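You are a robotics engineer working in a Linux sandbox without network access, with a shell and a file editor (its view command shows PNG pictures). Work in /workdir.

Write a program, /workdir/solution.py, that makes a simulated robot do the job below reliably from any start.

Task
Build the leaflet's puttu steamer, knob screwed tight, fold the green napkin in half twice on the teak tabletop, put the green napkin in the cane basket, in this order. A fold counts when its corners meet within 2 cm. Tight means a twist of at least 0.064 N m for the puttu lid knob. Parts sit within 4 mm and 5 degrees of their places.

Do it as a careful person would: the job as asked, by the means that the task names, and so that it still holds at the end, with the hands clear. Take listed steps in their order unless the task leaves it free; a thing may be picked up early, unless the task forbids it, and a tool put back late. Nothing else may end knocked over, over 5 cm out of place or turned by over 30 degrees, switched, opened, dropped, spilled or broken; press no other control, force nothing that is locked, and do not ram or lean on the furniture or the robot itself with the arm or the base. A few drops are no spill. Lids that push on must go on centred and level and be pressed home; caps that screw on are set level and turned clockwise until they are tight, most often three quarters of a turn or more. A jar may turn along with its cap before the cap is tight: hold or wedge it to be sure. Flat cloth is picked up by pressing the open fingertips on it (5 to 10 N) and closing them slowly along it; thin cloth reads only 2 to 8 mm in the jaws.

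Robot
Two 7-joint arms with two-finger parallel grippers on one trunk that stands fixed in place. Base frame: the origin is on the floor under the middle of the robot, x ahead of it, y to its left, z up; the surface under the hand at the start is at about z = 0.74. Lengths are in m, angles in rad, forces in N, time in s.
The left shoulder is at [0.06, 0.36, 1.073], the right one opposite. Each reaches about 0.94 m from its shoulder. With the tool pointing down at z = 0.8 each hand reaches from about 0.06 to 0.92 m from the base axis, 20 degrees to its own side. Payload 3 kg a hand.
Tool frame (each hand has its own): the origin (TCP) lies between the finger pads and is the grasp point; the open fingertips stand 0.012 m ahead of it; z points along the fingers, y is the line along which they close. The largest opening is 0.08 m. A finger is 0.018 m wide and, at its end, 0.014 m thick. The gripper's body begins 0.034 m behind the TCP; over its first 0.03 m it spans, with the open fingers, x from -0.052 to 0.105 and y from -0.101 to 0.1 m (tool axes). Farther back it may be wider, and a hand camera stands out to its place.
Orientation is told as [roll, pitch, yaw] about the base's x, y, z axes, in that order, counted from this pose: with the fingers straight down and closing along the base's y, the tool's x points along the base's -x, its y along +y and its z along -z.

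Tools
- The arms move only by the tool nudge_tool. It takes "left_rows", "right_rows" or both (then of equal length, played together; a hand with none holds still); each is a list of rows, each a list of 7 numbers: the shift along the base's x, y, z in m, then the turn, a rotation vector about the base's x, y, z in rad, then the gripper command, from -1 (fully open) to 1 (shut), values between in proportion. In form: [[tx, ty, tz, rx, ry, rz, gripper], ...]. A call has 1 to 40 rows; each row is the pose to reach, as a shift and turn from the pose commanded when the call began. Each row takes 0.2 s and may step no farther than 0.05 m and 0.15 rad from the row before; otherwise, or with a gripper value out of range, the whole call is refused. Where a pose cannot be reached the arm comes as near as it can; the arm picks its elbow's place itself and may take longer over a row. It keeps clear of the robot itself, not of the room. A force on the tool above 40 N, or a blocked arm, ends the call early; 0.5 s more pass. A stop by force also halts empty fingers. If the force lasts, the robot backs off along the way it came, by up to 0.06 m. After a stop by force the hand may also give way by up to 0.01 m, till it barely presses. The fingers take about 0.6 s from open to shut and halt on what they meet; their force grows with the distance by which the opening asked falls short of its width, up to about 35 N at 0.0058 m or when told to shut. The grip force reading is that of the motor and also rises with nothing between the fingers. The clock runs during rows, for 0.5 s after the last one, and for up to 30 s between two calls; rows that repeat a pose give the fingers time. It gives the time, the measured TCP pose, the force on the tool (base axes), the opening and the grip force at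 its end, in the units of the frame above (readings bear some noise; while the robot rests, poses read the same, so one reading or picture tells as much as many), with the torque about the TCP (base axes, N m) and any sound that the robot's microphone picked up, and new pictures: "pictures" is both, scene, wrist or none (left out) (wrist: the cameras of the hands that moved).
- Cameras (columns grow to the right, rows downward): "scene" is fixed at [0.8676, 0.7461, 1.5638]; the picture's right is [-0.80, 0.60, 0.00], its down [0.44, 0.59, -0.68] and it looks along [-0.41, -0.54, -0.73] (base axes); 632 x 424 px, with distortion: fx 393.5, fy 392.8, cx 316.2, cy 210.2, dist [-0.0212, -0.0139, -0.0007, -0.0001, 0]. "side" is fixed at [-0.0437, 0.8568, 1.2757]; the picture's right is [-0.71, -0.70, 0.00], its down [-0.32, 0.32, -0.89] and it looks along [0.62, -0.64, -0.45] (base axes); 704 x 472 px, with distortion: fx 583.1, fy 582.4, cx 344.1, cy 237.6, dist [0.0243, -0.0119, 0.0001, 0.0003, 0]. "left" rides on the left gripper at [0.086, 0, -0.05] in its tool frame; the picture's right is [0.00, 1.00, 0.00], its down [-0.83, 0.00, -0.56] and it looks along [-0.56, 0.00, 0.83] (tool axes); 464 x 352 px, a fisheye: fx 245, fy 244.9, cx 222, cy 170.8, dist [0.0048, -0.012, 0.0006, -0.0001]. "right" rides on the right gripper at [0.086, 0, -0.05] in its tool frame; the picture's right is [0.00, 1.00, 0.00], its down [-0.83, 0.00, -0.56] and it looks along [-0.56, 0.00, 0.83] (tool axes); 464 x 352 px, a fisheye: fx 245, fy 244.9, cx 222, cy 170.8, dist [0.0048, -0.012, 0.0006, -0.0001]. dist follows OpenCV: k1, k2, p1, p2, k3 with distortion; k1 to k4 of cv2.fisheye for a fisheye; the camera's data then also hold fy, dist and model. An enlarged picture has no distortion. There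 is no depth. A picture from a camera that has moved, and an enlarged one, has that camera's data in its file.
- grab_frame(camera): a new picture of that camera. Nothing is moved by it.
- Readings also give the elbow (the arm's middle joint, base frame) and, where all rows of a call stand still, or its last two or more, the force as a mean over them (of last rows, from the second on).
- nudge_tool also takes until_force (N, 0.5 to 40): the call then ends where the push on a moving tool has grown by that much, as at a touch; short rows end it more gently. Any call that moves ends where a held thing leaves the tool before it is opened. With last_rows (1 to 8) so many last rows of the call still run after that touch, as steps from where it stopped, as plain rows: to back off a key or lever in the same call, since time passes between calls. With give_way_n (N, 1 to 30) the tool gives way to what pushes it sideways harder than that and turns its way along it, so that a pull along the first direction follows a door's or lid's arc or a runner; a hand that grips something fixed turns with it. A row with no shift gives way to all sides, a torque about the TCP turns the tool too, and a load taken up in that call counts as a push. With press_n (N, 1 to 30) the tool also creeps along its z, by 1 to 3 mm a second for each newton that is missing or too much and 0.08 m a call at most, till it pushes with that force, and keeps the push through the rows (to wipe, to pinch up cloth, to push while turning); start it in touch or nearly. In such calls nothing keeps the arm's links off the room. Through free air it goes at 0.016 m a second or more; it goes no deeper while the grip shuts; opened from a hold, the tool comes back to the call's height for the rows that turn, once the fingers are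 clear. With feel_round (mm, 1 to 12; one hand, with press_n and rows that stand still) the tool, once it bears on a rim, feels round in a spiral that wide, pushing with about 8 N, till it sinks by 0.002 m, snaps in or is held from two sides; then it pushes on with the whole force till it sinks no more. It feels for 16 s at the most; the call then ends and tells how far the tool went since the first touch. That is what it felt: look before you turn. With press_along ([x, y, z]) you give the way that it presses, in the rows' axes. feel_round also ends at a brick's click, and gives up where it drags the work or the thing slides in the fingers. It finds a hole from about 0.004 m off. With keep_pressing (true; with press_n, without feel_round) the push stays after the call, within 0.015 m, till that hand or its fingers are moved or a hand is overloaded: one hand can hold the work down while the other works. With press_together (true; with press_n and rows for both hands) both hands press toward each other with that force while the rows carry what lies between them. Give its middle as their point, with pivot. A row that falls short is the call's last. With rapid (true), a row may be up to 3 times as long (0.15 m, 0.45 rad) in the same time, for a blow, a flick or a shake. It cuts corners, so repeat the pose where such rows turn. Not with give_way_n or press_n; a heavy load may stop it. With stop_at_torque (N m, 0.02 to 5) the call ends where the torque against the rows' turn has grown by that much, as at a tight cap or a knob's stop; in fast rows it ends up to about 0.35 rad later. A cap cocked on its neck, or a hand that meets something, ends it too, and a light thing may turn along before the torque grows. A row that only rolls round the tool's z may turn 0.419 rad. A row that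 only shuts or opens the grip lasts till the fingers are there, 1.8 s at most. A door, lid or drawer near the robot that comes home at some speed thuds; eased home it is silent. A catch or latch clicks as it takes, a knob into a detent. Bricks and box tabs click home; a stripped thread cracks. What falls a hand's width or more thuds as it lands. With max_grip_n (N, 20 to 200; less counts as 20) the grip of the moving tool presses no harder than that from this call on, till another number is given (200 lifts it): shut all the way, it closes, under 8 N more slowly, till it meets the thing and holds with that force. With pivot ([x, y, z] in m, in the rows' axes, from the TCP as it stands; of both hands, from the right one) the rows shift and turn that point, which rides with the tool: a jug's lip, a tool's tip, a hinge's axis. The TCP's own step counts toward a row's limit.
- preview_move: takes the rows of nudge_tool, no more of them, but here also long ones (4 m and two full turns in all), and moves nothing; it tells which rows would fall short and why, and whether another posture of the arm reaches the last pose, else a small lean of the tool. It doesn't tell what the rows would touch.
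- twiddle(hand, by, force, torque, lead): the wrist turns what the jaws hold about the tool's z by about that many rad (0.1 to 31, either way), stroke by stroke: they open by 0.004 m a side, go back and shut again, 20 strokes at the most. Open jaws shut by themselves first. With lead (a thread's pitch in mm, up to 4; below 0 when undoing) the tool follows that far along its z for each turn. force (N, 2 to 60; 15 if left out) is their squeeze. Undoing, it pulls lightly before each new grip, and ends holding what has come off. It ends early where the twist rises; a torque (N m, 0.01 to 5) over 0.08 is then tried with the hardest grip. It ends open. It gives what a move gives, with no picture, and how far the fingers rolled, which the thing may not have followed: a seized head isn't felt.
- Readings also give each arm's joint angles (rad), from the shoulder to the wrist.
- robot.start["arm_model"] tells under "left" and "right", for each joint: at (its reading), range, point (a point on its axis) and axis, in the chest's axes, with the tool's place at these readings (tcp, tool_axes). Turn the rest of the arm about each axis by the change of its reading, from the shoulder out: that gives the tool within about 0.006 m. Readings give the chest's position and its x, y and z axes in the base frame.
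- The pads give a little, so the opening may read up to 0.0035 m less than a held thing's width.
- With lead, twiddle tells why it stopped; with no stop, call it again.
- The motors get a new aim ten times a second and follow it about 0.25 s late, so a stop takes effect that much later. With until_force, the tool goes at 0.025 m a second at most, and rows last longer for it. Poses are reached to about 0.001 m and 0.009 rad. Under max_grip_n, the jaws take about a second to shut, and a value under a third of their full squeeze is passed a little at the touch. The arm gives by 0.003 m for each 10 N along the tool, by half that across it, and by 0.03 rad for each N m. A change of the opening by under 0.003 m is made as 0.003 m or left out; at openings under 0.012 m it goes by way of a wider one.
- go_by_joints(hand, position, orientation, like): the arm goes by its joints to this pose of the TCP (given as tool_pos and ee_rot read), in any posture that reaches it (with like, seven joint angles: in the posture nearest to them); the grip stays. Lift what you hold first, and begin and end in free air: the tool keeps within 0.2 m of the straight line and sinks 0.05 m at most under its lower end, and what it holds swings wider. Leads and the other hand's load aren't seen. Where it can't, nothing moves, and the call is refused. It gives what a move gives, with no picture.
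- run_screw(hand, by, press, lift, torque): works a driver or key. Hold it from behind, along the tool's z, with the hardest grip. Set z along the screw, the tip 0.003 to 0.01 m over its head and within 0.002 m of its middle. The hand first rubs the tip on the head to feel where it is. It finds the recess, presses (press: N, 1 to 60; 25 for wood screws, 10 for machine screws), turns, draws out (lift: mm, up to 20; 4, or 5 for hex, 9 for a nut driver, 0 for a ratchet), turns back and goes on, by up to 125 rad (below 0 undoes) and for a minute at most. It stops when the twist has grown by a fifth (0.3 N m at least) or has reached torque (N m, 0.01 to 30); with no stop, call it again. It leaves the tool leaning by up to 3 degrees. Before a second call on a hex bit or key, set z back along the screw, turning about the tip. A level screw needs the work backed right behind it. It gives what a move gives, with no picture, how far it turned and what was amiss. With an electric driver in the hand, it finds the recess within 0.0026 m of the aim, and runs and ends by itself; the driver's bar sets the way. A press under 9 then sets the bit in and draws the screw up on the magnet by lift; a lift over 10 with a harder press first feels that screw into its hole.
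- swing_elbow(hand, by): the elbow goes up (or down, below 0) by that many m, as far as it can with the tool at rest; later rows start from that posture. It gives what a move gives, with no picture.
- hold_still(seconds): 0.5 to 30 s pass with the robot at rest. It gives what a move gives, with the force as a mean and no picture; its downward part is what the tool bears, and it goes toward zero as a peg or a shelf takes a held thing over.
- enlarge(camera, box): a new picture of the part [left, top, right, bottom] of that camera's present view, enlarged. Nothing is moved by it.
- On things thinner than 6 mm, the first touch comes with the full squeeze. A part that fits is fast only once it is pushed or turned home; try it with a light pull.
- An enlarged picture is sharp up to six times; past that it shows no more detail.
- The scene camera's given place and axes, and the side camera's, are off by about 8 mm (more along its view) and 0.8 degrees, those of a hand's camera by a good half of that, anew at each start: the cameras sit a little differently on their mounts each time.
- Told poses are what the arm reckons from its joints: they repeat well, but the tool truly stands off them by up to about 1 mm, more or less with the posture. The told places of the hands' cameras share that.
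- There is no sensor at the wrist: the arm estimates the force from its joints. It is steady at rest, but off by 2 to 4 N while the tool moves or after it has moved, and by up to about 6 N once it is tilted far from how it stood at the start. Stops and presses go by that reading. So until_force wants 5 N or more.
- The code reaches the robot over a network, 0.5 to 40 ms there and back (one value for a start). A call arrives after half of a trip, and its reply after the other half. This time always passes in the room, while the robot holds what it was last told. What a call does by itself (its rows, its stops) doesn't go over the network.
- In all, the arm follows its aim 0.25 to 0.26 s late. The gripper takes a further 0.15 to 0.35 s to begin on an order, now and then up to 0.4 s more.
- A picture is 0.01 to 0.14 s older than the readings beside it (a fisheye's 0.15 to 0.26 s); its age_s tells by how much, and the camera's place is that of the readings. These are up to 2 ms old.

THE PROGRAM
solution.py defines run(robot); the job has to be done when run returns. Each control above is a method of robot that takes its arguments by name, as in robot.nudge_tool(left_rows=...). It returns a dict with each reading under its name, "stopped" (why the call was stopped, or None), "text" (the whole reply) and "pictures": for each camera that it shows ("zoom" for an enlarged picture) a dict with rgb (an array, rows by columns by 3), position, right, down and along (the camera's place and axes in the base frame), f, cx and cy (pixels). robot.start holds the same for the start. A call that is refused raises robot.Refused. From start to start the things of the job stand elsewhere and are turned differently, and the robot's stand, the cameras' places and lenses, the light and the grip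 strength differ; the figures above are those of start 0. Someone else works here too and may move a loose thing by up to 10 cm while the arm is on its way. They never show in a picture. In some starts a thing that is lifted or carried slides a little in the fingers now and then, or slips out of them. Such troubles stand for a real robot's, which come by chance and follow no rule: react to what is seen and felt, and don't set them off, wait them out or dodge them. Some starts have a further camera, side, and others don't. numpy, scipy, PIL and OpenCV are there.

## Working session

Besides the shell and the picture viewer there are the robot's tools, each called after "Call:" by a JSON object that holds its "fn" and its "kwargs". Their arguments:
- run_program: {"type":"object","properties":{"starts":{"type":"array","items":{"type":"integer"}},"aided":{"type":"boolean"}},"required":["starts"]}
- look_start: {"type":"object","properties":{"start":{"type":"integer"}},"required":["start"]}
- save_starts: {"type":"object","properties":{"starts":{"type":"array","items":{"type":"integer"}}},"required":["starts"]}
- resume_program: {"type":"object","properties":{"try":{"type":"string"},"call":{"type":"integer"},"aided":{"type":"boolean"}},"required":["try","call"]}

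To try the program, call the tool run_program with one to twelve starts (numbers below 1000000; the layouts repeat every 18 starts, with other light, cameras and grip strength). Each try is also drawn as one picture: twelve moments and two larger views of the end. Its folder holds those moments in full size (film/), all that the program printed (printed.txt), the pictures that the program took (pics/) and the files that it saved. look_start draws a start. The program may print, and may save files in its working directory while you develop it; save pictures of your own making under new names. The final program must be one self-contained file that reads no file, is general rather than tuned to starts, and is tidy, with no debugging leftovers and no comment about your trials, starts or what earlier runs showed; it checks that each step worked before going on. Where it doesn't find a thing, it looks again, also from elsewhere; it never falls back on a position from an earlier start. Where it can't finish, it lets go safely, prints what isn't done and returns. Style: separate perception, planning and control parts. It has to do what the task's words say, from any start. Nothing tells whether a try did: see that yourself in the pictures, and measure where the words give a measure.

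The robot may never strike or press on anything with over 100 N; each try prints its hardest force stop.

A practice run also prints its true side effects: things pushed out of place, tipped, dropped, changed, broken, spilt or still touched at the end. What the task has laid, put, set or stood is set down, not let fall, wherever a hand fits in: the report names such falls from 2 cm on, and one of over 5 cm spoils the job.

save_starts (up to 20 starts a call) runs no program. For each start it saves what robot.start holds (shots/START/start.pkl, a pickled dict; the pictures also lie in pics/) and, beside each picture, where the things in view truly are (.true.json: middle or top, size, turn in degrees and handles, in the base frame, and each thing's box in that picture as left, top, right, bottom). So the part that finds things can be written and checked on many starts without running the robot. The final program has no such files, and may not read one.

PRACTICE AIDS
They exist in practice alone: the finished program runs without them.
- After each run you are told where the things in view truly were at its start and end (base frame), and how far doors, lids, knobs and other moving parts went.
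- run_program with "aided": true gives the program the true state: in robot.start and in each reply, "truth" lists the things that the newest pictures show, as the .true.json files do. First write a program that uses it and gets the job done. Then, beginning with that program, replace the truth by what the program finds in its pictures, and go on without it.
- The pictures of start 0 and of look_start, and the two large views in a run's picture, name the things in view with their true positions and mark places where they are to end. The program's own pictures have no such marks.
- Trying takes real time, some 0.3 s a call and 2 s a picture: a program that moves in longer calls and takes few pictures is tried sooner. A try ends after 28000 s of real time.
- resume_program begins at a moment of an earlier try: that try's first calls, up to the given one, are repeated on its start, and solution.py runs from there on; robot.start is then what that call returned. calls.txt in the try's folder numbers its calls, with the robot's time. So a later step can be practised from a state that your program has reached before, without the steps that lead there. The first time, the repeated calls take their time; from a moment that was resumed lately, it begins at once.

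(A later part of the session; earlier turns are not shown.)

```bash
cd /workdir; sed -n 105,277p src/24_room.py; sed -n 1,281p src/64_steamer.py
```

```text
    ends = local[local[:, 0] < 0.012, 1]
    inner_end = ends.min() + LEAFLET_WIDTH / 2 if abs(first[1]) < abs(last[1]) else ends.max() - LEAFLET_WIDTH / 2
    return Pose(foot @ vec(0, inner_end, 0), foot.R)


def find_room(view):
    plan = whole_table(view)
    top = largest_patch(plan.morph(plan.seen & (plan.warmth > 0.8 * LEAST_WARMTH), cv2.MORPH_OPEN, 0.01))
    if top.mean() < 0.1:
        raise StepFailed("the table is not in sight")
    columns = top.sum(axis=0) * plan.step > 0.1
    front = plan.low[0] + plan.step * np.percentile(top.argmax(axis=0)[columns], 30)
    ends = tuple(plan.grid[0, columns, 1][[0, -1]])
    return Room(front, ends, find_board(view), find_basket(view), find_leaflet(plan, front, ends))


# ---------------------------------------------------------------------------
# Perception: finding the steamer's parts
# ---------------------------------------------------------------------------

GOOD_MATCH, LEAST_MATCH = 0.5, 0.33


def greyness(view, known):
    """How grey each pixel is, as against the warm wood and board; half of it where one of the known point clouds shows."""
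    weight = np.ones(view.rgb.shape[:2], np.float32)
    for points in known:
        cv2.fillConvexPoly(weight, cv2.convexHull(view.project(points).clip(-9999, 9999).astype(np.int32)), 0.5)
    return weight * np.clip((LEAST_WARMTH + 0.1 - view.colours[..., WARMTH]) / 0.2, 0, 1) * (view.colours[..., YELLOWNESS] < 0.25)


class Shades:
    """Tells how grey places look in some views."""

    def __init__(self, views, room, others):
        known = [at @ part.body.surface for part, at in others if room.rise(at.p) < 0.05]
        known += [room.napkin] * (len(room.napkin) > 0) + ([] if room.leaflet is None else [room.leaflet_points()])
        self.views, self.greys, self.others = views, [greyness(view, known) for view in views], others
        x, y = np.meshgrid(np.arange(room.front, room.front + 0.65, 0.004), np.arange(*room.ends, 0.004))
        spots = np.c_[x.ravel(), y.ravel(), np.zeros(x.size)]
        spots = spots[room.is_open_table(spots)]
        self.spots = spots + np.outer(room.floor(spots), UP)
        self.grey_spots = functools.cache(self.grey_spots)

    def mean(self, pixels):
        """The mean greyness of rows of pixels, given for each view, and the number of views that see them."""
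        seen = np.array([view.sees(at) for view, at in zip(self.views, pixels)])
        values = np.array([sample(grey, at) for grey, at in zip(self.greys, pixels)])
        return (values * seen).sum(axis=(0, 2)) / (seen.sum(axis=(0, 2)) + 0.1), seen.mean(axis=2).sum(axis=0)

    def of(self, points):
        return self.mean([view.project(points) for view in self.views])

    def around(self, points, radius):
        """The mean greyness of circles round the points that face the cameras."""
        circle = ring(radius, 0, 16)[:, :2]
        return self.mean([view.project(points)[:, None] + view.pixels_per_metre(points)[:, None, None] * circle for view in self.views])[0]

    def grey_spots(self, rise):
        """The places, so far over the floor and outside the other parts, that look grey."""
        centres = self.spots + UP * rise
        grey, seen = self.of(centres[:, None])
        centres = centres[(grey > 0.45) & (seen > len(self.views) / 2)]
        for part, at in self.others:
            centres = centres[~part.contains(at.inverse() @ centres, 0.008)]
        return centres


def tipped(tilt, count):
    return [turn(toward(angle) * tilt) for angle in np.arange(count) * 2 * np.pi / count]


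def likely_poses(part, shades, turns, count, base=0.0):
    """The poses with these turns, resting so far over the floor, at which the part's main rim best parts grey from warm colour."""
    radius, height = part.body.rims[0]
    found = []
    for R in turns:
        centres = shades.grey_spots(round(base + (R @ (UP * height))[2] - (part.body.surface @ R.T)[:, 2].min(), 3))
        inner, outer = (shades.of(centres[:, None] + ring(r, 0, 16) @ R.T)[0] for r in (radius - 0.004, radius + 0.005))
        found += [(inner[i] - 0.7 * outer[i], centres[i], R) for i in np.argsort(0.7 * outer - inner)[:200]]
    chosen = []
    for _, centre, R in sorted(found, key=lambda entry: -entry[0]):
        if all(norm(centre - pose @ (UP * height)) > radius / 2 or angle_between(R[:, 2], pose.axis) > 0.4 for pose in chosen):
            chosen.append(Pose(centre - R @ (UP * height), R))
        if len(chosen) == count:
            break
    return chosen


def likely_knobs(shades, room):
    """The knob at the one small grey blob that stands free, turned in all the ways that it can rest there."""
    centres = shades.grey_spots(0.011)
    marks = shades.around(centres, 0.004) / 2 + shades.around(centres, 0.009) / 2 - shades.around(centres, 0.019)
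    for part, at in shades.others:
        marks -= np.mean([part.hides(at.inverse() @ centres, at.inverse() @ view.told.p) for view in shades.views], axis=0)
    if not len(marks) or marks.max() < 0.5:
        return []
    centre = centres[(marks > marks.max() - 0.1) & (norm(centres - centres[np.argmax(marks)]) < 0.012)].mean(axis=0)
    turns = [np.eye(3), *tipped(np.pi / 2, 16)[:8], *tipped(0.6, 6) * room.near_board_edge(centre, 0.016)]
    return [Pose(centre - R @ (UP * KNOB.height / 2), R) for R in turns]


def with_handle(part, pose, views):
    """The pose turned about the part's axis to where its handle is, a dark bar between lighter things."""
    if part.handle is None:
        return pose
    poses = [pose @ Pose(np.zeros(3), turn(UP * angle)) for angle in np.arange(120) * np.pi / 60]
    rods = np.array([at @ HANDLE_FRAME @ np.outer(np.linspace(0.052, 0.088, 8), UP) for at in poses])
    darkness = []
    for view in views:
        pixels = view.project(rods)
        colours = sample(view.colours, pixels)
        shade = colours[..., BRIGHTNESS] + 2 * colours[..., WARMTH].clip(0, LEAST_WARMTH + 0.2)
        darkness.append(((np.median(shade) - shade) * view.sees(pixels)).mean(axis=1))
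    ridge = darkness - np.maximum(np.roll(darkness, 5, axis=1), np.roll(darkness, -5, axis=1))
    return poses[np.argmax((darkness + 3 * ridge.clip(0)).mean(axis=0))]


def refine(part, pose, views, others=()):
    """The pose that fits the pictures best near the given one, and how well it fits."""
    bare = replace(part, handle=None)
    spread = LEVEL if part is KNOB and abs(pose.axis[2] - round(pose.axis[2])) < 0.01 else FREE
    pose = fit({bare: pose}, views, ROUGH[2 * (part is KNOB):], spread, others)[bare]
    pose = fit({part: with_handle(part, pose, views)}, views, FINE, spread, others)[part]
    if part is KNOB:
        return pose, np.mean([agreement(part, fit({part: pose}, [view], FINE[1:], NUDGE, others)[part], [view], others) for view in views])
    return pose, agreement(part, pose, views, others)


def guesses(part, shades, room):
    """Groups of poses that the part may have, the likelier groups first."""
    if part is KNOB:
        yield likely_knobs(shades, room)
        return
    if part in room.parts:
        known = room.parts[part]
        yield [known]
        if room.rise(known.p) > 0.05:
            yield likely_poses(part, shades, [np.eye(3)], 3, room.rise(known.p))
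    yield likely_poses(part, shades, [np.eye(3)], 3) + likely_poses(part, shades, tipped(0.3, 8), 2)
    yield likely_poses(part, shades, [turn(vec(np.pi, 0, 0)), *tipped(part.side_tilt, 20)], 24)


def find_part(part, views, room):
    """The part's pose, or None where the views do not show it."""
    others = [(known, pose) for known, pose in room.parts.items() if known is not part]
    best, best_match = None, LEAST_MATCH * (part is not KNOB)
    for group in guesses(part, Shades(views, room, others), room):
        for guess in group:
            pose, match = refine(part, guess, views, others)
            lowest, expected = ((at @ part.surface)[:, 2].min() for at in (pose, guess))
            if match > best_match and lowest > TABLE - 0.008 and abs(lowest - expected) < 0.018:
                best, best_match = pose, match
        if best_match > GOOD_MATCH:
            break
    return best


def right_way_up(knob, views):
    """The knob's pose with the hole in its foot; None where no view faces either of its ends."""
    ends = (knob, knob @ Pose(UP * KNOB.height, turn(vec(np.pi, 0, 0))))
    facing = np.array([[unit(end.p - view.told.p) @ end.axis for view in views] for end in ends])
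    if facing.max() < 0.6:
        return None
    shown = np.argmax(facing.max(axis=1))
    middles = np.array(list(itertools.product(*[np.linspace(-0.002, 0.002, 5)] * 2, [0])))
    darkest = []
    for view in itertools.compress(views, facing[shown] >= 0.6):
        hole, face = (sample(view.colours[..., BRIGHTNESS], view.project(ends[shown] @ (middles[:, None] + ring(r, 0, 16)))) for r in (0.0015, 0.005))
        darkest.append((np.percentile(face, 30, axis=1) - hole.mean(axis=1)).max())
    return ends[shown if np.mean(darkest) > 0.12 else 1 - shown]


# ---------------------------------------------------------------------------
# Control: the steamer
# ---------------------------------------------------------------------------

TOUCH_FORCE = 6
SEAT_TOLERANCE = 0.0035
THREAD_TURNS, THREAD_PITCH = 3, 0.001
ROLL_SPEED = 0.7
MOST_REGRIPS, MOST_MISHAPS = 6, 10


class Builder:
    """Stacks the parts on one upright axis.

    Each part is drawn onto the tool's axis by two grips a quarter turn apart; the height at which it then comes
    to rest on the stack tells whether it is in its seat.
    """

    def __init__(self, pilot):
        self.pilot, self.rig, self.room = pilot, pilot.rig, pilot.room
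        self.stack, self.foot, self.grip, self.last_setting = [], None, None, None

    @property
    def tool(self):
        return self.rig.pose(BUILDER)

    @property
    def joints(self):
        return self.rig.joints(BUILDER)

    def locate(self, part):
        return settled(self.room, part, self.pilot.locate(part))

    def is_holding(self):
        width = self.rig.width(BUILDER)
        return self.grip is not None and width > 0.0005 and abs(width - self.grip.width) < (0.0025 if self.grip.part is KNOB else 0.005)

    def check_hold(self):
        if not self.is_holding():
            raise StepFailed(f"the {self.grip.part.name} is not in the fingers")

    def creep(self, goal):
        """Move slowly to the goal; tells whether a touch ended the move."""
        return bool(self.rig.follow({BUILDER: [goal]}, speed=0.022, until_force=TOUCH_FORCE)["stopped"])

    def press(self, force, rows=4):
        return self.rig.play({BUILDER: [(self.tool, self.rig.opening[BUILDER])] * rows}, press_n=force)

    def close(self, grip):
        self.grip = grip
        self.rig.jaws([BUILDER], grip.asked, grip.asked)
        if not self.is_holding():
            self.rig.jaws([BUILDER], grip.asked, grip.asked)
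        self.check_hold()

    def open(self, opening):
        self.rig.jaws([BUILDER], opening, opening)
        self.grip = None

    def withdraw(self):
        """Open the fingers, draw them off and open them wide."""
        if self.grip is not None:
            self.open(self.grip.ready if self.grip.asked else min(self.grip.ready, self.grip.width + 0.014))
        self.rig.follow({BUILDER: [backed(self.tool)]}, speed=0.12)
        self.rig.opening[BUILDER] = FULL_OPENING
        self.rig.follow({BUILDER: [self.pilot.space().lifted(BUILDER, self.tool, self.tool.p[2] + 0.02)]}, speed=0.04)

    def grasp(self, grip, pose):
        """Bring the fingers round the part that has this pose, and close them."""
        goal = pose @ grip.tool
        self.pilot.travel(BUILDER, backed(goal))
        self.open(grip.ready)
        self.rig.move(BUILDER, backed(goal, 0.04), within=0.001, speed=0.1)
        if self.creep(goal) and norm(self.tool.p - goal.p) > 0.004:
            raise StepFailed(f"the fingers ran into something on the way to the {grip.part.name}")
        self.close(grip)

    def bob(self):
        """Lift the held part off its support and stand it there again, so that it follows the fingers."""
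        start = self.tool
        self.rig.follow({BUILDER: [start.raised(0.003), start]}, speed=0.01)

    def grasp_centred(self, first, second, pose):
        self.grasp(first, pose)
        self.bob()
        self.open(first.ready)
        self.rig.move(BUILDER, Pose(self.tool.p, (pose @ second.tool).R), within=0.0006, spin=ROLL_SPEED)
        self.close(second)

    def carry(self, path):
        part = self.grip.part
        try:
            self.rig.move(BUILDER, path[0], speed=0.06)
            self.check_hold()
            self.rig.move(BUILDER, *path[1:], within=0.001, speed=0.16, spin=ROLL_SPEED)
        finally:
            self.room.parts[part] = self.tool @ self.grip.tool.inverse()
        self.check_hold()

    def lower(self, goal):
        """Lower the held part till it bears; gives the tool's height over the goal."""
        if not self.creep(goal.raised(0.012)):
            self.rig.move(BUILDER, goal.raised(0.011), within=0.0004, speed=0.02)
        for _ in range(2):
            touched = self.rig.follow({BUILDER: [goal.raised(-0.012)]}, speed=0.012, until_force=TOUCH_FORCE)["stopped"]
            if not touched or self.tool.p[2] < goal.p[2] + 0.006:
                break
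        if touched:
            self.press(TOUCH_FORCE, 3)
        self.check_hold()
        self.room.parts[self.grip.part] = self.tool @ self.grip.tool.inverse()
        return self.tool.p[2] - goal.p[2]

    def set_down(self, goal, path):
        self.carry(path)
        self.lower(goal)
        self.withdraw()

    def clear_hand(self):
        """After a mishap: set down what is still held, on a free spot or else right below, and take the hand away."""
        if self.is_holding():
            try:
                transfer = plan_setting_down(self.pilot.space([self.grip.part]), self.grip, self.tool)
                if transfer:
                    return self.set_down(*transfer)
            except StepFailed as trouble:
                print(f"Setting a part down: {trouble}.")
        if self.is_holding():
            self.creep(Pose(at_height(self.tool.p, TABLE), self.tool.R))
        self.withdraw()

    def relocate(self, part, pose, spots=None):
        grip, transfer = plan_relocation(self.pilot.space([part]), part, pose, self.joints, spots)
        self.grasp(grip, pose)
        self.set_down(*transfer)

    def take(self, part):
        """End up holding the part upright and on the tool's axis."""
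        for _ in range(MOST_REGRIPS):
            pose = self.locate(part)
            grips = stands_firm(self.room, part, pose) and plan_centring(self.pilot.space([part]), part, pose, self.joints)
            if grips:
                return self.grasp_centred(*grips, pose)
            self.relocate(part, pose)
        raise StepFailed(f"the {part.name} could not be stood upright")

    def note_axis(self, point):
        """Take the steamer's axis to run through the point."""
        self.foot = at_height(point, self.room.floor(point))
        for part in self.stack:
            self.room.parts[part] = frame(self.foot + UP * SEAT_HEIGHTS[part], heading(self.room.parts[part].R[:, 0]))

    def check_stack(self):
        """See how much of the steamer stands, and where."""
        while self.stack:
            top = CUP if self.stack[-1] is SIEVE else self.stack[-1]
            pose = self.pilot.locate(top)
            in_seat = angle_between(pose.axis, UP) < 0.2 and abs(self.room.rise(pose.p) - SEAT_HEIGHTS[top]) < 0.012
            if in_seat and (top is not POT or stands_firm(self.room, POT, pose)):
                return self.note_axis(pose @ (UP * top.body.rims[0, 1]))
            del self.stack[self.stack.index(top):]

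    def stand_pot(self):
        self.relocate(POT, self.locate(POT), [building_site(self.pilot.space([POT]))])
        self.stack = [POT]
        self.check_stack()

    def snap_cup(self):
        """Press the cup home, held as it is and then, if need be, with shut fingers on its floor."""
        snapped = "snap" in self.press(30, 7)["text"]
        if not snapped:
            self.press(TOUCH_FORCE)
            self.open(0.0)
            self.creep(self.tool.raised(-0.022))
            snapped = "snap" in self.press(30, 9)["text"]
        self.press(TOUCH_FORCE)
        if not snapped:
            raise StepFailed("the cup did not click onto the nozzle")

    def roll(self, point, angle, push=None):
        """Turn the tool at a point of the steamer's axis, anticlockwise for an angle above 0; pushing, it keeps its own height."""
        count = int(abs(angle) / 2.6) + 1
        start = heading(-self.tool.R[:, 0])
        for share in np.arange(1, count + 1) / count:
            axes = pointing_down(start + share * angle)
            if push is None:
                self.rig.move(BUILDER, Pose(point, axes), within=0.0012, spin=ROLL_SPEED)
            elif self.rig.follow({BUILDER: [Pose(at_height(point, self.tool.p[2]), axes)]}, spin=ROLL_SPEED, press_n=push)["stopped"]:
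                raise StepFailed("the hand was stopped while it turned the knob")

    def screw(self, axis, angle):
        """Turn the held knob down by the angle, stroke by stroke; the push keeps the lid from turning along."""
        arm, grip = self.rig.arms[BUILDER], self.grip
        while angle > 0.05:
            if self.joints[6] - arm.low[6] - 0.3 < min(angle, 1.0):
                point = at_height(axis, self.tool.p[2])
                self.open(grip.width + 0.012)
                self.rig.move(BUILDER, self.tool.raised(0.003))
                self.roll(point, min(arm.high[6] - 0.3 - self.joints[6], angle))
                self.close(grip)
            stroke = min(self.joints[6] - arm.low[6] - 0.3, angle)
            angle -= stroke
            self.roll(axis, -stroke, 15 if angle < 2 else 8)

    def tighten_knob(self, axis):
        """Screw the knob down till the cup turns along, which under the push takes well over the twist asked for."""
        grip, start = self.grip, self.tool.p[2]
        self.screw(axis, 2 * np.pi * THREAD_TURNS + 1.0)
        for _ in range(3):
            end, before = self.tool, self.room.parts[CUP]
            self.withdraw()
            views = self.pilot.look_round(np.array([before @ (UP * 0.05)]), 0.11, (0.24, 0.28), (1.0, 0.85, 1.15), 2)
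            self.room.parts[CUP] = with_handle(CUP, before, views)
            if angle_between(self.room.parts[CUP].R[:, 0], before.R[:, 0]) > 0.3:
                return
            self.grasp(grip, Pose(at_height(axis, end.p[2]), end.R) @ grip.tool.inverse())
            self.screw(axis, 4.0)
        sunk = start - self.tool.p[2]
        self.withdraw()
        if sunk < 0.7 * THREAD_TURNS * THREAD_PITCH:
            raise StepFailed("the knob does not screw down")

    def seat(self, goal):
        """Lower the held part into its seat, feeling round for it if the part comes to rest on a rim."""
        height = self.lower(goal)
        if SEAT_TOLERANCE < height < 0.012:
            self.rig.play({BUILDER: [(self.tool, self.grip.asked)] * 3}, press_n=8, feel_round=4)
            self.press(TOUCH_FORCE, 3)
            height = self.tool.p[2] - goal.p[2]
            self.note_axis(self.tool.p)
        self.check_hold()
        if abs(height) > SEAT_TOLERANCE:
            raise StepFailed(f"the {self.grip.part.name} came to rest {1000 * height:.0f} mm off the height of its seat")

    def add(self, part):
        self.take(part)
        goals = settings(self.grip, self.foot + UP * (SEAT_HEIGHTS[part] + {CUP: 0.001, KNOB: THREAD_TURNS * THREAD_PITCH}.get(part, 0.0)))
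        space = self.pilot.space([part])
        transfer = part is KNOB and plan_transfer(space, self.grip, self.tool, [Pose(goals[0].p, self.last_setting.R)])
        transfer = transfer or plan_transfer(space, self.grip, self.tool, goals)
        if not transfer:
            raise StepFailed(f"there is no way to carry the {part.name} to the steamer")
        self.last_setting, path = transfer
        self.carry(path)
        self.seat(self.last_setting)
        if part is KNOB:
            self.tighten_knob(self.tool.p)
        else:
            if part is CUP:
                self.snap_cup()
            self.withdraw()
        self.stack.append(part)

    def recover(self, part):
        """Get the part off the steamer, and see how much of that still stands."""
        self.clear_hand()
        pose = self.pilot.locate(part)
        if self.room.rise(pose.p) > 0.06:
            self.relocate(part, pose)
        self.check_stack()

    def build(self):
        mishaps, troubled = 0, None
        while len(self.stack) < len(PARTS):
            part = troubled or PARTS[len(self.stack)]
            try:
                if troubled:
                    self.recover(part)
                    troubled = None
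                elif part is POT:
                    self.stand_pot()
                else:
                    self.add(part)
            except StepFailed as trouble:
                print(f"Building the steamer: {trouble}.")
                mishaps, troubled = mishaps + 1, part
                if mishaps > MOST_MISHAPS:
                    self.clear_hand()
                    raise
```

```bash
cd /workdir; grep -E "survey|mount" runs/064_start198/log.txt | cut -c1-140; grep -h -E "inspect.*tilt (1[0-9][0-9]|[6-9][0-9])/" runs/0[4-6]*/log.txt | awk '{print $5, $0}' | grep -v cup | wc -l; grep -l -E "inspect.* lid .*tilt 1[0-9][0-9]/" runs/*/log.txt; ls runs/064_start198/*.vw 2>/dev/null | head -3; ls runs/064_start198/pics | wc -l; grep -n "LID = " -B1 -A6 src/20_shapes.py
```

```text
mount [-3.6346 -1.8439  3.6044  0.7318  2.0955 -8.9723] front 0.29200000000000004
   survey pot err [ 0.4  1.6 -2. ] tilt 1/0 true [0.541, 0.308, 0.799] -25.0
   survey nozzle err [2.7 1.5 0.7] tilt 3/0 true [0.374, 0.277, 0.772] 92.0
   survey cup err [0.7 0.3 1. ] tilt 3/0 true [0.405, 0.494, 0.781] 59.0
   survey sieve err [-2.3  1.6  1.7] tilt 3/0 true [0.659, 0.395, 0.764] 101.0
   survey lid err [-0.8 -1.2  0.2] tilt 3/0 true [0.563, 0.477, 0.77] -167.0
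   survey knob err [-0.7 -0.7 -4.4] tilt 94/0 true [0.397, 0.352, 0.759] -100.0
63
runs/064_start198/log.txt
runs/064_start198/n01.vw
runs/064_start198/n02.vw
runs/064_start198/n03.vw
256
133-SIEVE = Part("sieve", turned([(21, 0), (21, 3), (4.5, 3), (4.5, 12), (6.5, 12), (6.5, 28)], [(21, 3), (6, 28)]), np.radians(120))
134:LID = Part("lid", turned([(37.5, 0), (37.5, 6), (45, 6), (45, 9), (36, 14.5), (20, 20.5), (7.2, 22), (7.2, 30), (2.5, 30), (2.5, 40)],
135-                         [(45, 9), (7.2, 30)]), np.radians(144))
136-KNOB = Part("knob", turned([(10, 0), (11.7, 3), (11.7, 16), (9.2, 19)], [(9.2, 19), (10, 0), (11.7, 16), (11.7, 3)]), np.radians(90))
137-PARTS = (POT, NOZZLE, CUP, SIEVE, LID, KNOB)
138-
139-TABLE = 0.74
140-BOARD = Slab("board", vec(0.34, 0.26, 0.01))
```

```bash
cd /workdir; wc -l src/*.py; cat tmp/tow.py
```

```text
   119 src/00_geometry.py
   122 src/10_camera.py
   146 src/20_shapes.py
    90 src/22_fit.py
   277 src/24_room.py
   221 src/30_napkin.py
    54 src/40_kinematics.py
   184 src/42_clearance.py
   195 src/44_grasps.py
   284 src/46_lays.py
   143 src/47_spreading.py
   251 src/48_folding.py
   134 src/60_rig.py
   145 src/62_pilot.py
   281 src/64_steamer.py
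   330 src/66_cloth.py
    19 src/90_main.py
  2995 total
TOW_STEP, TRAIL, MOST_SWERVE = 0.025, 0.13, 1.1
TOW_HEIGHTS = (0.035, 0.08)


@dataclass(frozen=True, eq=False)
class Tow(Carry):
    """A carry that drags the napkin behind the hand along a track of level frames, so that its layers stay flat on each other."""
    track: tuple = ()

    @property
    def hoist(self):
        return self.hands([along(self.held, 0.005, TOW_HEIGHTS[0] - TOUCH_HEIGHT)], 0.0)

    def descent(self, span):
        """Low over the table, higher where the napkin has to climb the basket's rim."""
        places = np.array([edge.p for edge in self.track])
        to_go = TOW_STEP * np.arange(len(places))[::-1]
        rim = to_go[np.flatnonzero(~self.space.room.in_basket(places))[-1]]
        heights = np.interp(to_go, (0, 0.07, rim + 0.02, rim + 0.12), (0.035, TOW_HEIGHTS[1] - 0.01, *TOW_HEIGHTS[::-1]))
        edges = [edge.raised(height - TOUCH_HEIGHT) for edge, height in zip(self.track, heights)] + [self.lay.end.raised(0.004)]
        (hand, side), = self.sides.items()
        return {hand: [self.space.relaxed(hand, pinching(self.space.room, replace(self.hang, edge=edge), side), lean)
                       for edge, lean in zip(edges, np.interp(np.r_[to_go, 0], (0.05, 0.2), (0, 0.35)))]}


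def tow_track(start, goals):
    """The frames that the held corner passes as it heads for one goal after the other; the napkin trails along their x."""
    track = [start]
    for goal in goals:
        for _ in range(30):
            p, way = track[-1].p, track[-1].R[:, 0]
            if norm(goal - p) < TOW_STEP * (0.5 if goal is goals[-1] else 2.5):
                break
            swerve = np.clip(wrap(heading(goal - p) - heading(way)), -MOST_SWERVE, MOST_SWERVE)
            step = min(TOW_STEP, norm(goal - p)) * toward(heading(way) + swerve)
            track.append(frame(p + step, heading(TRAIL * way + step)))
    return track[1:]


def track_merit(room, track, end):
    """A good track is short and free, ends in line with that frame, and brings the napkin's edges to the rim at a slant."""
    edges = np.linspace((TIP_LOOP, 0, 0), [(TIP_LOOP - DIAGONAL / 2, way * DIAGONAL / 2, 0) for way in (1, -1)], 4)
    points = np.array([edge @ edges for edge in track])
    over_rim = room.in_basket(points, 0.004)
    snags = (over_rim[1:, 1:] & ~over_rim[:-1, :-1]).sum()
    askew = angle_between(track[-1].R[:, 0], end.R[:, 0])
    bumps = sum((norm((points - pose.p)[..., :2]) < 0.08).sum() for pose in room.parts.values())
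    hindrances = 0.1 * (~room.is_open_table(points)).sum() + 0.03 * room.on_board(points[:, -1]).sum() + 0.5 * snags + bumps
    return -TOW_STEP * len(track) - 8 * max(askew - 0.08, 0) - 100 * norm(track[-1].p - end.p) - hindrances


def plan_towing(space, hangs):
    room, start = space.room, Carry(space, hangs[0], {}).held
    ends = [along(room.basket @ frame(np.zeros(3), angle), DIAGONAL / 2 - TIP_LOOP + TIP_LEAD) for angle in np.pi * np.arange(0.25, 2, 0.5)]
    detours = [[room.basket.p + vec(x, y, 0)] for x in np.arange(-0.15, 0.36, 0.05) for y in np.arange(0.15, 0.46, 0.06)] + [[]]
    tracks = [(end, tow_track(start, [*detour, along(end, -run).p, end.p])) for end in ends if end.R[1, 0] < 0 for detour in detours for run in (0.16, 0.23, 0.3)]
    merits = np.array([track_merit(room, track, end) for end, track in tracks])
    takes = [(hang, sides) for hang in hangs for sides in hand_choices(hang) if pick_eases(space, [hang], sides)[0] > 0.1]
    for i in np.argsort(-merits)[:20]:
        track = tracks[i][1]
        tows = [Tow(space, hang, sides, Lay(track[-1], 0.0), track=track) for hang, sides in takes[:4]]
        eases = [space.path_ease({hand: tow.hoist[hand] + path for hand, path in tow.descent(0.0).items()}, 0.0) for tow in tows]
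        if merits[i] > -3 and max(eases, default=0) > 0.1:
            DBG[:] = [round(merits[i], 2), np.round(eases, 2), int(np.flatnonzero(np.argsort(-merits) == i)[0]), round(angle_between(track[-1].R[:, 0], tracks[i][0].R[:, 0]), 2)]
            return tows[np.argmax(np.clip(eases, None, 0.6))]
    DBG[:] = [np.round(np.sort(merits)[-3:], 2), len(takes)]
    return None
DBG = []

def tip_hangs_of(napkin, folds):
    corners = napkin.corners_round(folds[1])
    closed, loose = loose_first(corners[:2], folds)[1], loose_first(corners[2:], folds)[0]
    edge = along(frame(at_height(closed, TABLE), heading(closed - loose)), TIP_OPENING / 2 - TIP_LOOP)
    return [Hang(edge, 0.0, DIAGONAL - TIP_LOOP, DIAGONAL, opening=TIP_OPENING, dip=TIP_DIP, splays=(splay, splay), pinned=True) for splay in (0.0, 0.15, -0.15, 0.3, -0.3)]
```

```bash
cd /workdir; cat src/48_folding.py
```

```text
# ---------------------------------------------------------------------------
# Planning: folding the napkin and stowing it
# ---------------------------------------------------------------------------

CREASE_INSET, CREASE_OPENING, FOLD_DRAG = 0.018, 0.065, 0.04
LOOP, LOOP_OPENING, LOOP_DIP = 0.042, 0.052, 0.04
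OVERSHOOT = vec(-0.007, 0.001)
LIP_LOSSES, FAIR_SET_BACKS = vec(0.004, 0.002), vec(0.01, 0.013)
DIAGONAL = HALF * np.sqrt(2)
TIP_LOOP, TIP_OPENING, TIP_DIP, TIP_LEAD = 0.05, 0.06, 0.036, 0.008
LOOSE_INSET, JOINED_INSET = 0.026, 0.012
LEANS = ((0.0, 0.15), (0.15, 0.0), (0.0, 0.3), (0.15, 0.15), (0.3, 0.0), (0.2, 0.3))


def edge_hang(loose, joined, middle, leans):
    """The hang from loops of all layers at an edge of the folded napkin.

    The edge runs from loose corners to an end of the first fold; the leans are those of the left and the right hand.
    """
    across, span = unit(level(joined - loose)), norm(joined - loose) - LOOSE_INSET - JOINED_INSET
    outward = np.cross(across, UP) * np.sign(np.cross(across, UP) @ (loose - middle))
    edge = frame(at_height(loose + across * (LOOSE_INSET + span / 2), TABLE), heading(outward))
    return Hang(along(edge, LOOP_OPENING / 2 - LOOP), span, HALF - 0.025, HALF, opening=LOOP_OPENING, dip=LOOP_DIP,
                splays=leans if outward[0] > 0 else leans[::-1], pinned=True)


@dataclass(frozen=True, eq=False)
class Turnover(Carry):
    """A fold made by carrying the held edge over onto the opposite one; the lay's end is where the pinches come down.

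    First the napkin is drawn back by the lay's run, which brings a far edge within reach.
    """

    @property
    def start(self):
        return along(self.held, self.lay.run)

    @property
    def peel(self):
        """The paths that raise the pinched edge and leave the rest of the cloth where it is."""
        return self.hands([along(self.held, -0.004, 0.018), along(self.held, -0.022, 0.045)], self.hang.span)

    @property
    def vacated(self):
        """For each hand, points of the table that are bare once it has peeled a pinned edge off it."""
        x, y = (grid.ravel() for grid in np.meshgrid(np.linspace(0.004, 0.03, 14), np.linspace(-0.02, 0.02, 20)))
        spots = {hand: self.held @ np.c_[x, side * self.hang.span / 2 + y, 0 * x] for hand, side in self.sides.items()}
        return {hand: points[self.space.room.is_open_table(points, 0.005)] for hand, points in spots.items()}

    @property
    def hoist(self):
        return self.hands([along(self.start, -0.012, 0.03)] * bool(self.lay.run) + [along(self.start, -0.022, 0.045)], self.hang.span)

    def descent(self, span):
        """An arch so low that the lying half is not pulled."""
        way = norm(self.lay.end.p - self.start.p)
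        arch = [(0.045, 0.07), (0.09, 0.105), (way / 2, 0.125), (way - 0.075, 0.1), (way - 0.03, 0.06), (way - 0.005, 0.025), (way, 0.005)]
        return self.hands([self.start.blend(self.lay.end, gone / way).raised(height) for gone, height in arch], span)

    @property
    def drawn_back(self):
        return replace(self.hang, edge=along(self.start, -0.012, 0.03), opening=0.0)

    @property
    def landing(self):
        return replace(self.hang, edge=self.lay.end, opening=0.0)

    @property
    def pressings(self):
        """The strokes that unroll the loops once they have been put down."""
        return [pressing(self.landing, beyond) for beyond in (LOOP - 0.026, LOOP + 0.004)]

    @property
    def pressed(self):
        return self.pressings[-1][1]

    @property
    def fold(self):
        return self.start.blend(self.lay.end, 0.5)


def turnover(space, taken, target, leans, drag):
    """The turnover from one edge (loose end, joined end) of the strip to the other."""
    middle = (taken.mean(axis=0) + target.mean(axis=0)) / 2
    hang, under = (edge_hang(*edge, middle, leans) for edge in (taken, target))
    to_loose = np.sign(under.edge.R[:, 1] @ (target[0] - target[1]))
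    end = under.edge @ frame(vec(OVERSHOOT[0] - LOOP_OPENING / 2, to_loose * (OVERSHOOT[1] + (under.span - hang.span) / 2), 0), np.pi)
    left = 1 if hang.edge.R[0, 0] > 0 else -1
    return Turnover(space, hang, {"left": left, "right": -left}, Lay(along(end, drag), drag))


def turnover_merits(space, options):
    """For each turnover, how well it can be made: easy for the arms, with upright tools and no dragging."""
    room, eases = space.room, np.full(len(options), -1.0)
    lying = np.array([option.fold @ option.hang.footprint for option in options])
    free = ~(room.on_board(lying, 0.005) | room.in_basket(lying, 0.005) | ~room.is_open_table(lying)).any(axis=1)
    for left in (1, -1):
        chosen = np.flatnonzero(free & [left * option.hang.edge.R[0, 0] > 0.8 for option in options])
        eases[chosen] = 1.0
        for stage, rate in (("hang", pick_eases), ("landing", hold_eases), ("pressed", stroke_eases), ("drawn_back", hold_eases)):
            if len(chosen):
                eases[chosen] = np.minimum(eases[chosen], rate(space, [getattr(options[i], stage) for i in chosen], {"left": left, "right": -left}))
                chosen = chosen[eases[chosen] > 0]
    costs = np.array([2 * sum(option.hang.splays) + 7 * option.lay.run for option in options])
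    return np.where(eases > 0, 3 * eases.clip(None, 0.7) - costs, -np.inf)


class Draping(Lay):
    """A lay that touches the lower hems down at a shallow angle, so that they trail and are not tucked in."""

    def stops(self, length):
        return [(-self.run, length + 0.04), (0.01 - self.run, length + 0.012), (-0.15, length - 0.014), (-0.1, length - 0.032),
                (-0.06, length - 0.06), (-0.03, length - 0.095)]


def draping(room, lay):
    """The draping that ends as the lay does, with as long a run as the basket leaves room for.

    The middle of the fold should be left free, since the napkin will be taken there in the end.
    """
    runs = np.linspace(0.3, 0.23, 6)
    behind = np.dstack([*np.meshgrid(-runs, np.linspace(-HALF, HALF, 5), indexing="ij"), np.zeros((len(runs), 5))])
    run = next(iter(runs[~room.in_basket(lay.end @ behind, 0.015).any(axis=1)]), runs[-1])
    middle = lay.end @ vec(0.02, 0, 0)
    return Draping(lay.end, run, lay.merit - 6 * (runs[0] - run) - 1.5 * (room.in_basket(middle, 0.055) | room.on_board(middle, 0.035)))


def plan_first_fold(space, sheet, tolerance, lips, strict):
    """The fold hung from a midline, laid on the teak where the second fold can be made.

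    The hem that lands underneath has to be flat and should have none of the lips, points where the cloth
    has been bent upward, or it would be tucked in.
    """
    def sequel(least, _, lays):
        best = np.full(len(lays), -np.inf)
        edges = np.array([[(0.024 - HALF, way * HALF, 0), (0.02, way * HALF, 0)] for way in (1, -1)])
        for drag, (taken, target), leans in itertools.product((0.0, 0.04, 0.08, 0.12), (edges, edges[::-1]), LEANS[:3]):
            if best.max() < 1.6 - 6 * drag or not drag:
                best = np.maximum(best, turnover_merits(space, [turnover(space, lay.end @ taken, lay.end @ target, leans, drag) for lay in lays]))
        return np.where(best > least, best, -np.inf)

    def lays(hang):
        return [draping(space.room, lay) for lay in table_lays(space.room, hang, FOLD_DRAG, True) if abs(lay.end.R[1, 0]) > 0.85]

    ranked = []
    for k, (start, end) in enumerate(HEMS[:, [0, -1]]):
        under, over = sheet.gaps[k].max(), sheet.gaps[k - 2].max()
        lip_count = sum(norm(sheet.place(HEMS[k]) - lip).min() < 0.06 for lip in lips)
        if under < tolerance and over < tolerance + 0.004 and sheet.gaps.max() < tolerance + 0.012 and not (strict and lip_count):
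            hang = hang_between(*sheet.place(np.outer((0.5, -0.5), end - start)), HALF + FINGERTIP - CREASE_OPENING / 2, NAPKIN_SIDE,
                                opening=CREASE_OPENING, dip=0.0)
            ranked.append((under + 0.5 * over + 0.008 * lip_count, replace(hang, span=hang.span - 2 * CREASE_INSET)))
    hangs = [hang for _, hang in sorted(ranked, key=lambda entry: entry[0])]
    return first_feasible(space, hangs, lays, functools.partial(sequel, 0.3)) or first_feasible(space, hangs, lays, functools.partial(sequel, -2))


def skew(napkin, fold):
    """How much nearer to the first fold one loose corner lies than the other."""
    return np.ptp(napkin.corners_round(fold)[2:] @ fold.R[:, 0])


def plan_second_fold(space, napkin, fold, shunned):
    """The turnover of a napkin whose first fold faces the x of that frame; it brings the loose corners exactly together."""
    ends = napkin.corners_round(fold)[[[3, 0], [2, 1]]]
    options = [turnover(space, *edges, *way) for edges in (ends, ends[::-1]) for way in itertools.product(LEANS, np.arange(0, 0.17, 0.02))]
    ranked = []
    for option, merit in zip(options, turnover_merits(space, options)):
        tried = sum(option.hang.apart(hang) < 0.06 for hang in shunned)
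        if np.isfinite(merit):
            ranked.append((merit - 0.7 * tried + 0.2 * option.hang.edge.R[0, 0], option))
    return next((option for _, option in sorted(ranked, key=lambda entry: -entry[0]) if option.is_free()), None)


def loose_first(corners, folds):
    """The corners of the folded napkin, those away from its first fold first."""
    return sorted(corners, key=lambda corner: corner @ folds[0].R[:, 0])


def plan_ironing(space, napkin, folds):
    """The strokes, each a hang and its hand {hand: side}, that flatten the loose corners of the folded napkin."""
    strokes = []
    for corner in loose_first(napkin.corners_round(folds[-1])[2:], folds)[:3 - len(folds)]:
        inward = heading(folds[-1].R @ (np.sign((napkin.middle - corner) @ folds[-1].R) * (1, 1, 0)))
        ranked = []
        for angle, beyond, splay in itertools.product((0.0, -0.3, 0.3, -0.6, 0.6), (0.002, -0.006), (0.0, -0.2, 0.2)):
            stroke = pressing(Hang(frame(at_height(corner, TABLE), inward + angle), 0.0, 0.0, 0.0, splays=(splay, splay)), beyond)
            ranked += [(min(ease, 0.5) - 0.5 * abs(angle) - abs(splay) + 20 * beyond + 0.1 * (LOOKER in sides), stroke[0], sides)
                       for sides in hand_choices(stroke[0]) if (ease := stroke_eases(space, stroke[::-1], sides).min()) > 0.1]
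        if ranked:
            strokes.append(max(ranked, key=lambda entry: entry[0])[1:])
    return strokes


@dataclass(frozen=True, eq=False)
class LooseCorner:
    """The corner of the twice-folded napkin where its own corners meet.

    The outward directions lead away from the second fold and from the first; the top layer lies back along them by the set-backs.
    """
    p: np.ndarray
    outward: np.ndarray
    set_backs: np.ndarray

    @classmethod
    def of(cls, napkin, folds, margins):
        """The margins are those of the hems that lay ahead, to the left and to the right when the first fold was made."""
        p, plaid = loose_first(napkin.corners_round(folds[1])[2:], folds)[0], Plaid(napkin)
        outward = np.array([plaid.axis_toward(-fold.R[:, 0]) for fold in folds[::-1]])
        top_margins = vec(margins[1 if folds[1].R[:, 0] @ folds[0].R[:, 1] > 0 else 2], margins[0]) - LIP_LOSSES
        return cls(p, outward, vec(*(plaid.set_back(p, outward[k], outward[1 - k], top_margins[k]) for k in (0, 1))))


def plan_evening(space, corner):
    """The pull that draws the top layer out to the others while a finger holds those down: its hang, its hand {hand: side} and its length."""
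    ranked = []
    for k in np.flatnonzero(corner.set_backs > FAIR_SET_BACKS):
        for hold, inset, angle, splay in itertools.product((0.006, 0.01, 0.014), (0.022, 0.04), (0.0, -0.25, 0.25), (0.0, -0.15, 0.15)):
            length = corner.set_backs[k] - hold
            pin = corner.p - hold * corner.outward[k] - (max(corner.set_backs[1 - k], 0) + inset) * corner.outward[1 - k]
            edge = frame(at_height(pin, TABLE), heading(corner.outward[k]) + angle)
            opening = min(length + 0.04, FULL_OPENING)
            hang = Hang(along(edge, -opening / 2), 0.0, 0.0, 0.0, opening=opening, dip=PULL_DIP, splays=(splay, splay))
            for sides in hand_choices(hang):
                tips = fingertips(pinching(space.room, hang, *sides.values()), opening)
                off_walls = space.room.in_basket(tips, -0.013).all() or not space.room.in_basket(tips).any()
                if length > 0.004 and off_walls and (ease := stroke_eases(space, [hang], sides)[0]) > 0.1:
                    merit = 100 * (length - FAIR_SET_BACKS[k]) + min(ease, 0.5) - abs(angle) - 2 * abs(splay) - 8 * inset + 0.1 * (LOOKER in sides)
                    ranked.append((merit, hang, sides, length))
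    return max(ranked, key=lambda entry: entry[0])[1:] if ranked else None


class Stowing(Lay):
    """A lay that lets the lowest corner down outside the basket and draws it in over the rim, so that the layers trail flat."""

    def stops(self, length):
        onset = [(-0.02, length + 0.05), (-0.015, length + 0.012), (0.04, length - 0.005), (0.085, length - 0.03), (0.14, length - 0.08)]
        return [(x - self.run, z) for x, z in onset] + [(-0.05, 0.07), (-0.02, 0.045)]


def plan_stowing(space, napkin, folds):
    """The carry that takes the napkin by its closed corner, where the layers are tied together, and draws it cornerwise into the basket."""
    corners, reach = napkin.corners_round(folds[1]), DIAGONAL / 2 - TIP_LOOP + TIP_LEAD
    closed, loose = loose_first(corners[:2], folds)[1], loose_first(corners[2:], folds)[0]
    lays = [Stowing(along(space.room.basket @ frame(np.zeros(3), angle), reach), reach + 0.69 * BASKET.size[0]) for angle in np.pi * np.arange(0.25, 2, 0.5)]
    tip = along(frame(at_height(closed, TABLE), heading(closed - loose)), -TIP_LOOP)
    hangs = [Hang(along(tip @ frame(np.zeros(3), angle), TIP_OPENING / 2), 0.0, DIAGONAL - TIP_LOOP, DIAGONAL,
                  opening=TIP_OPENING, dip=TIP_DIP, splays=(splay, splay), pinned=True)
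             for angle in (0.0, 0.35, -0.35, 0.75, -0.75) for splay in (0.0, 0.15, -0.15, 0.3, -0.3)]
    return first_feasible(space, hangs, lambda _: lays)
```

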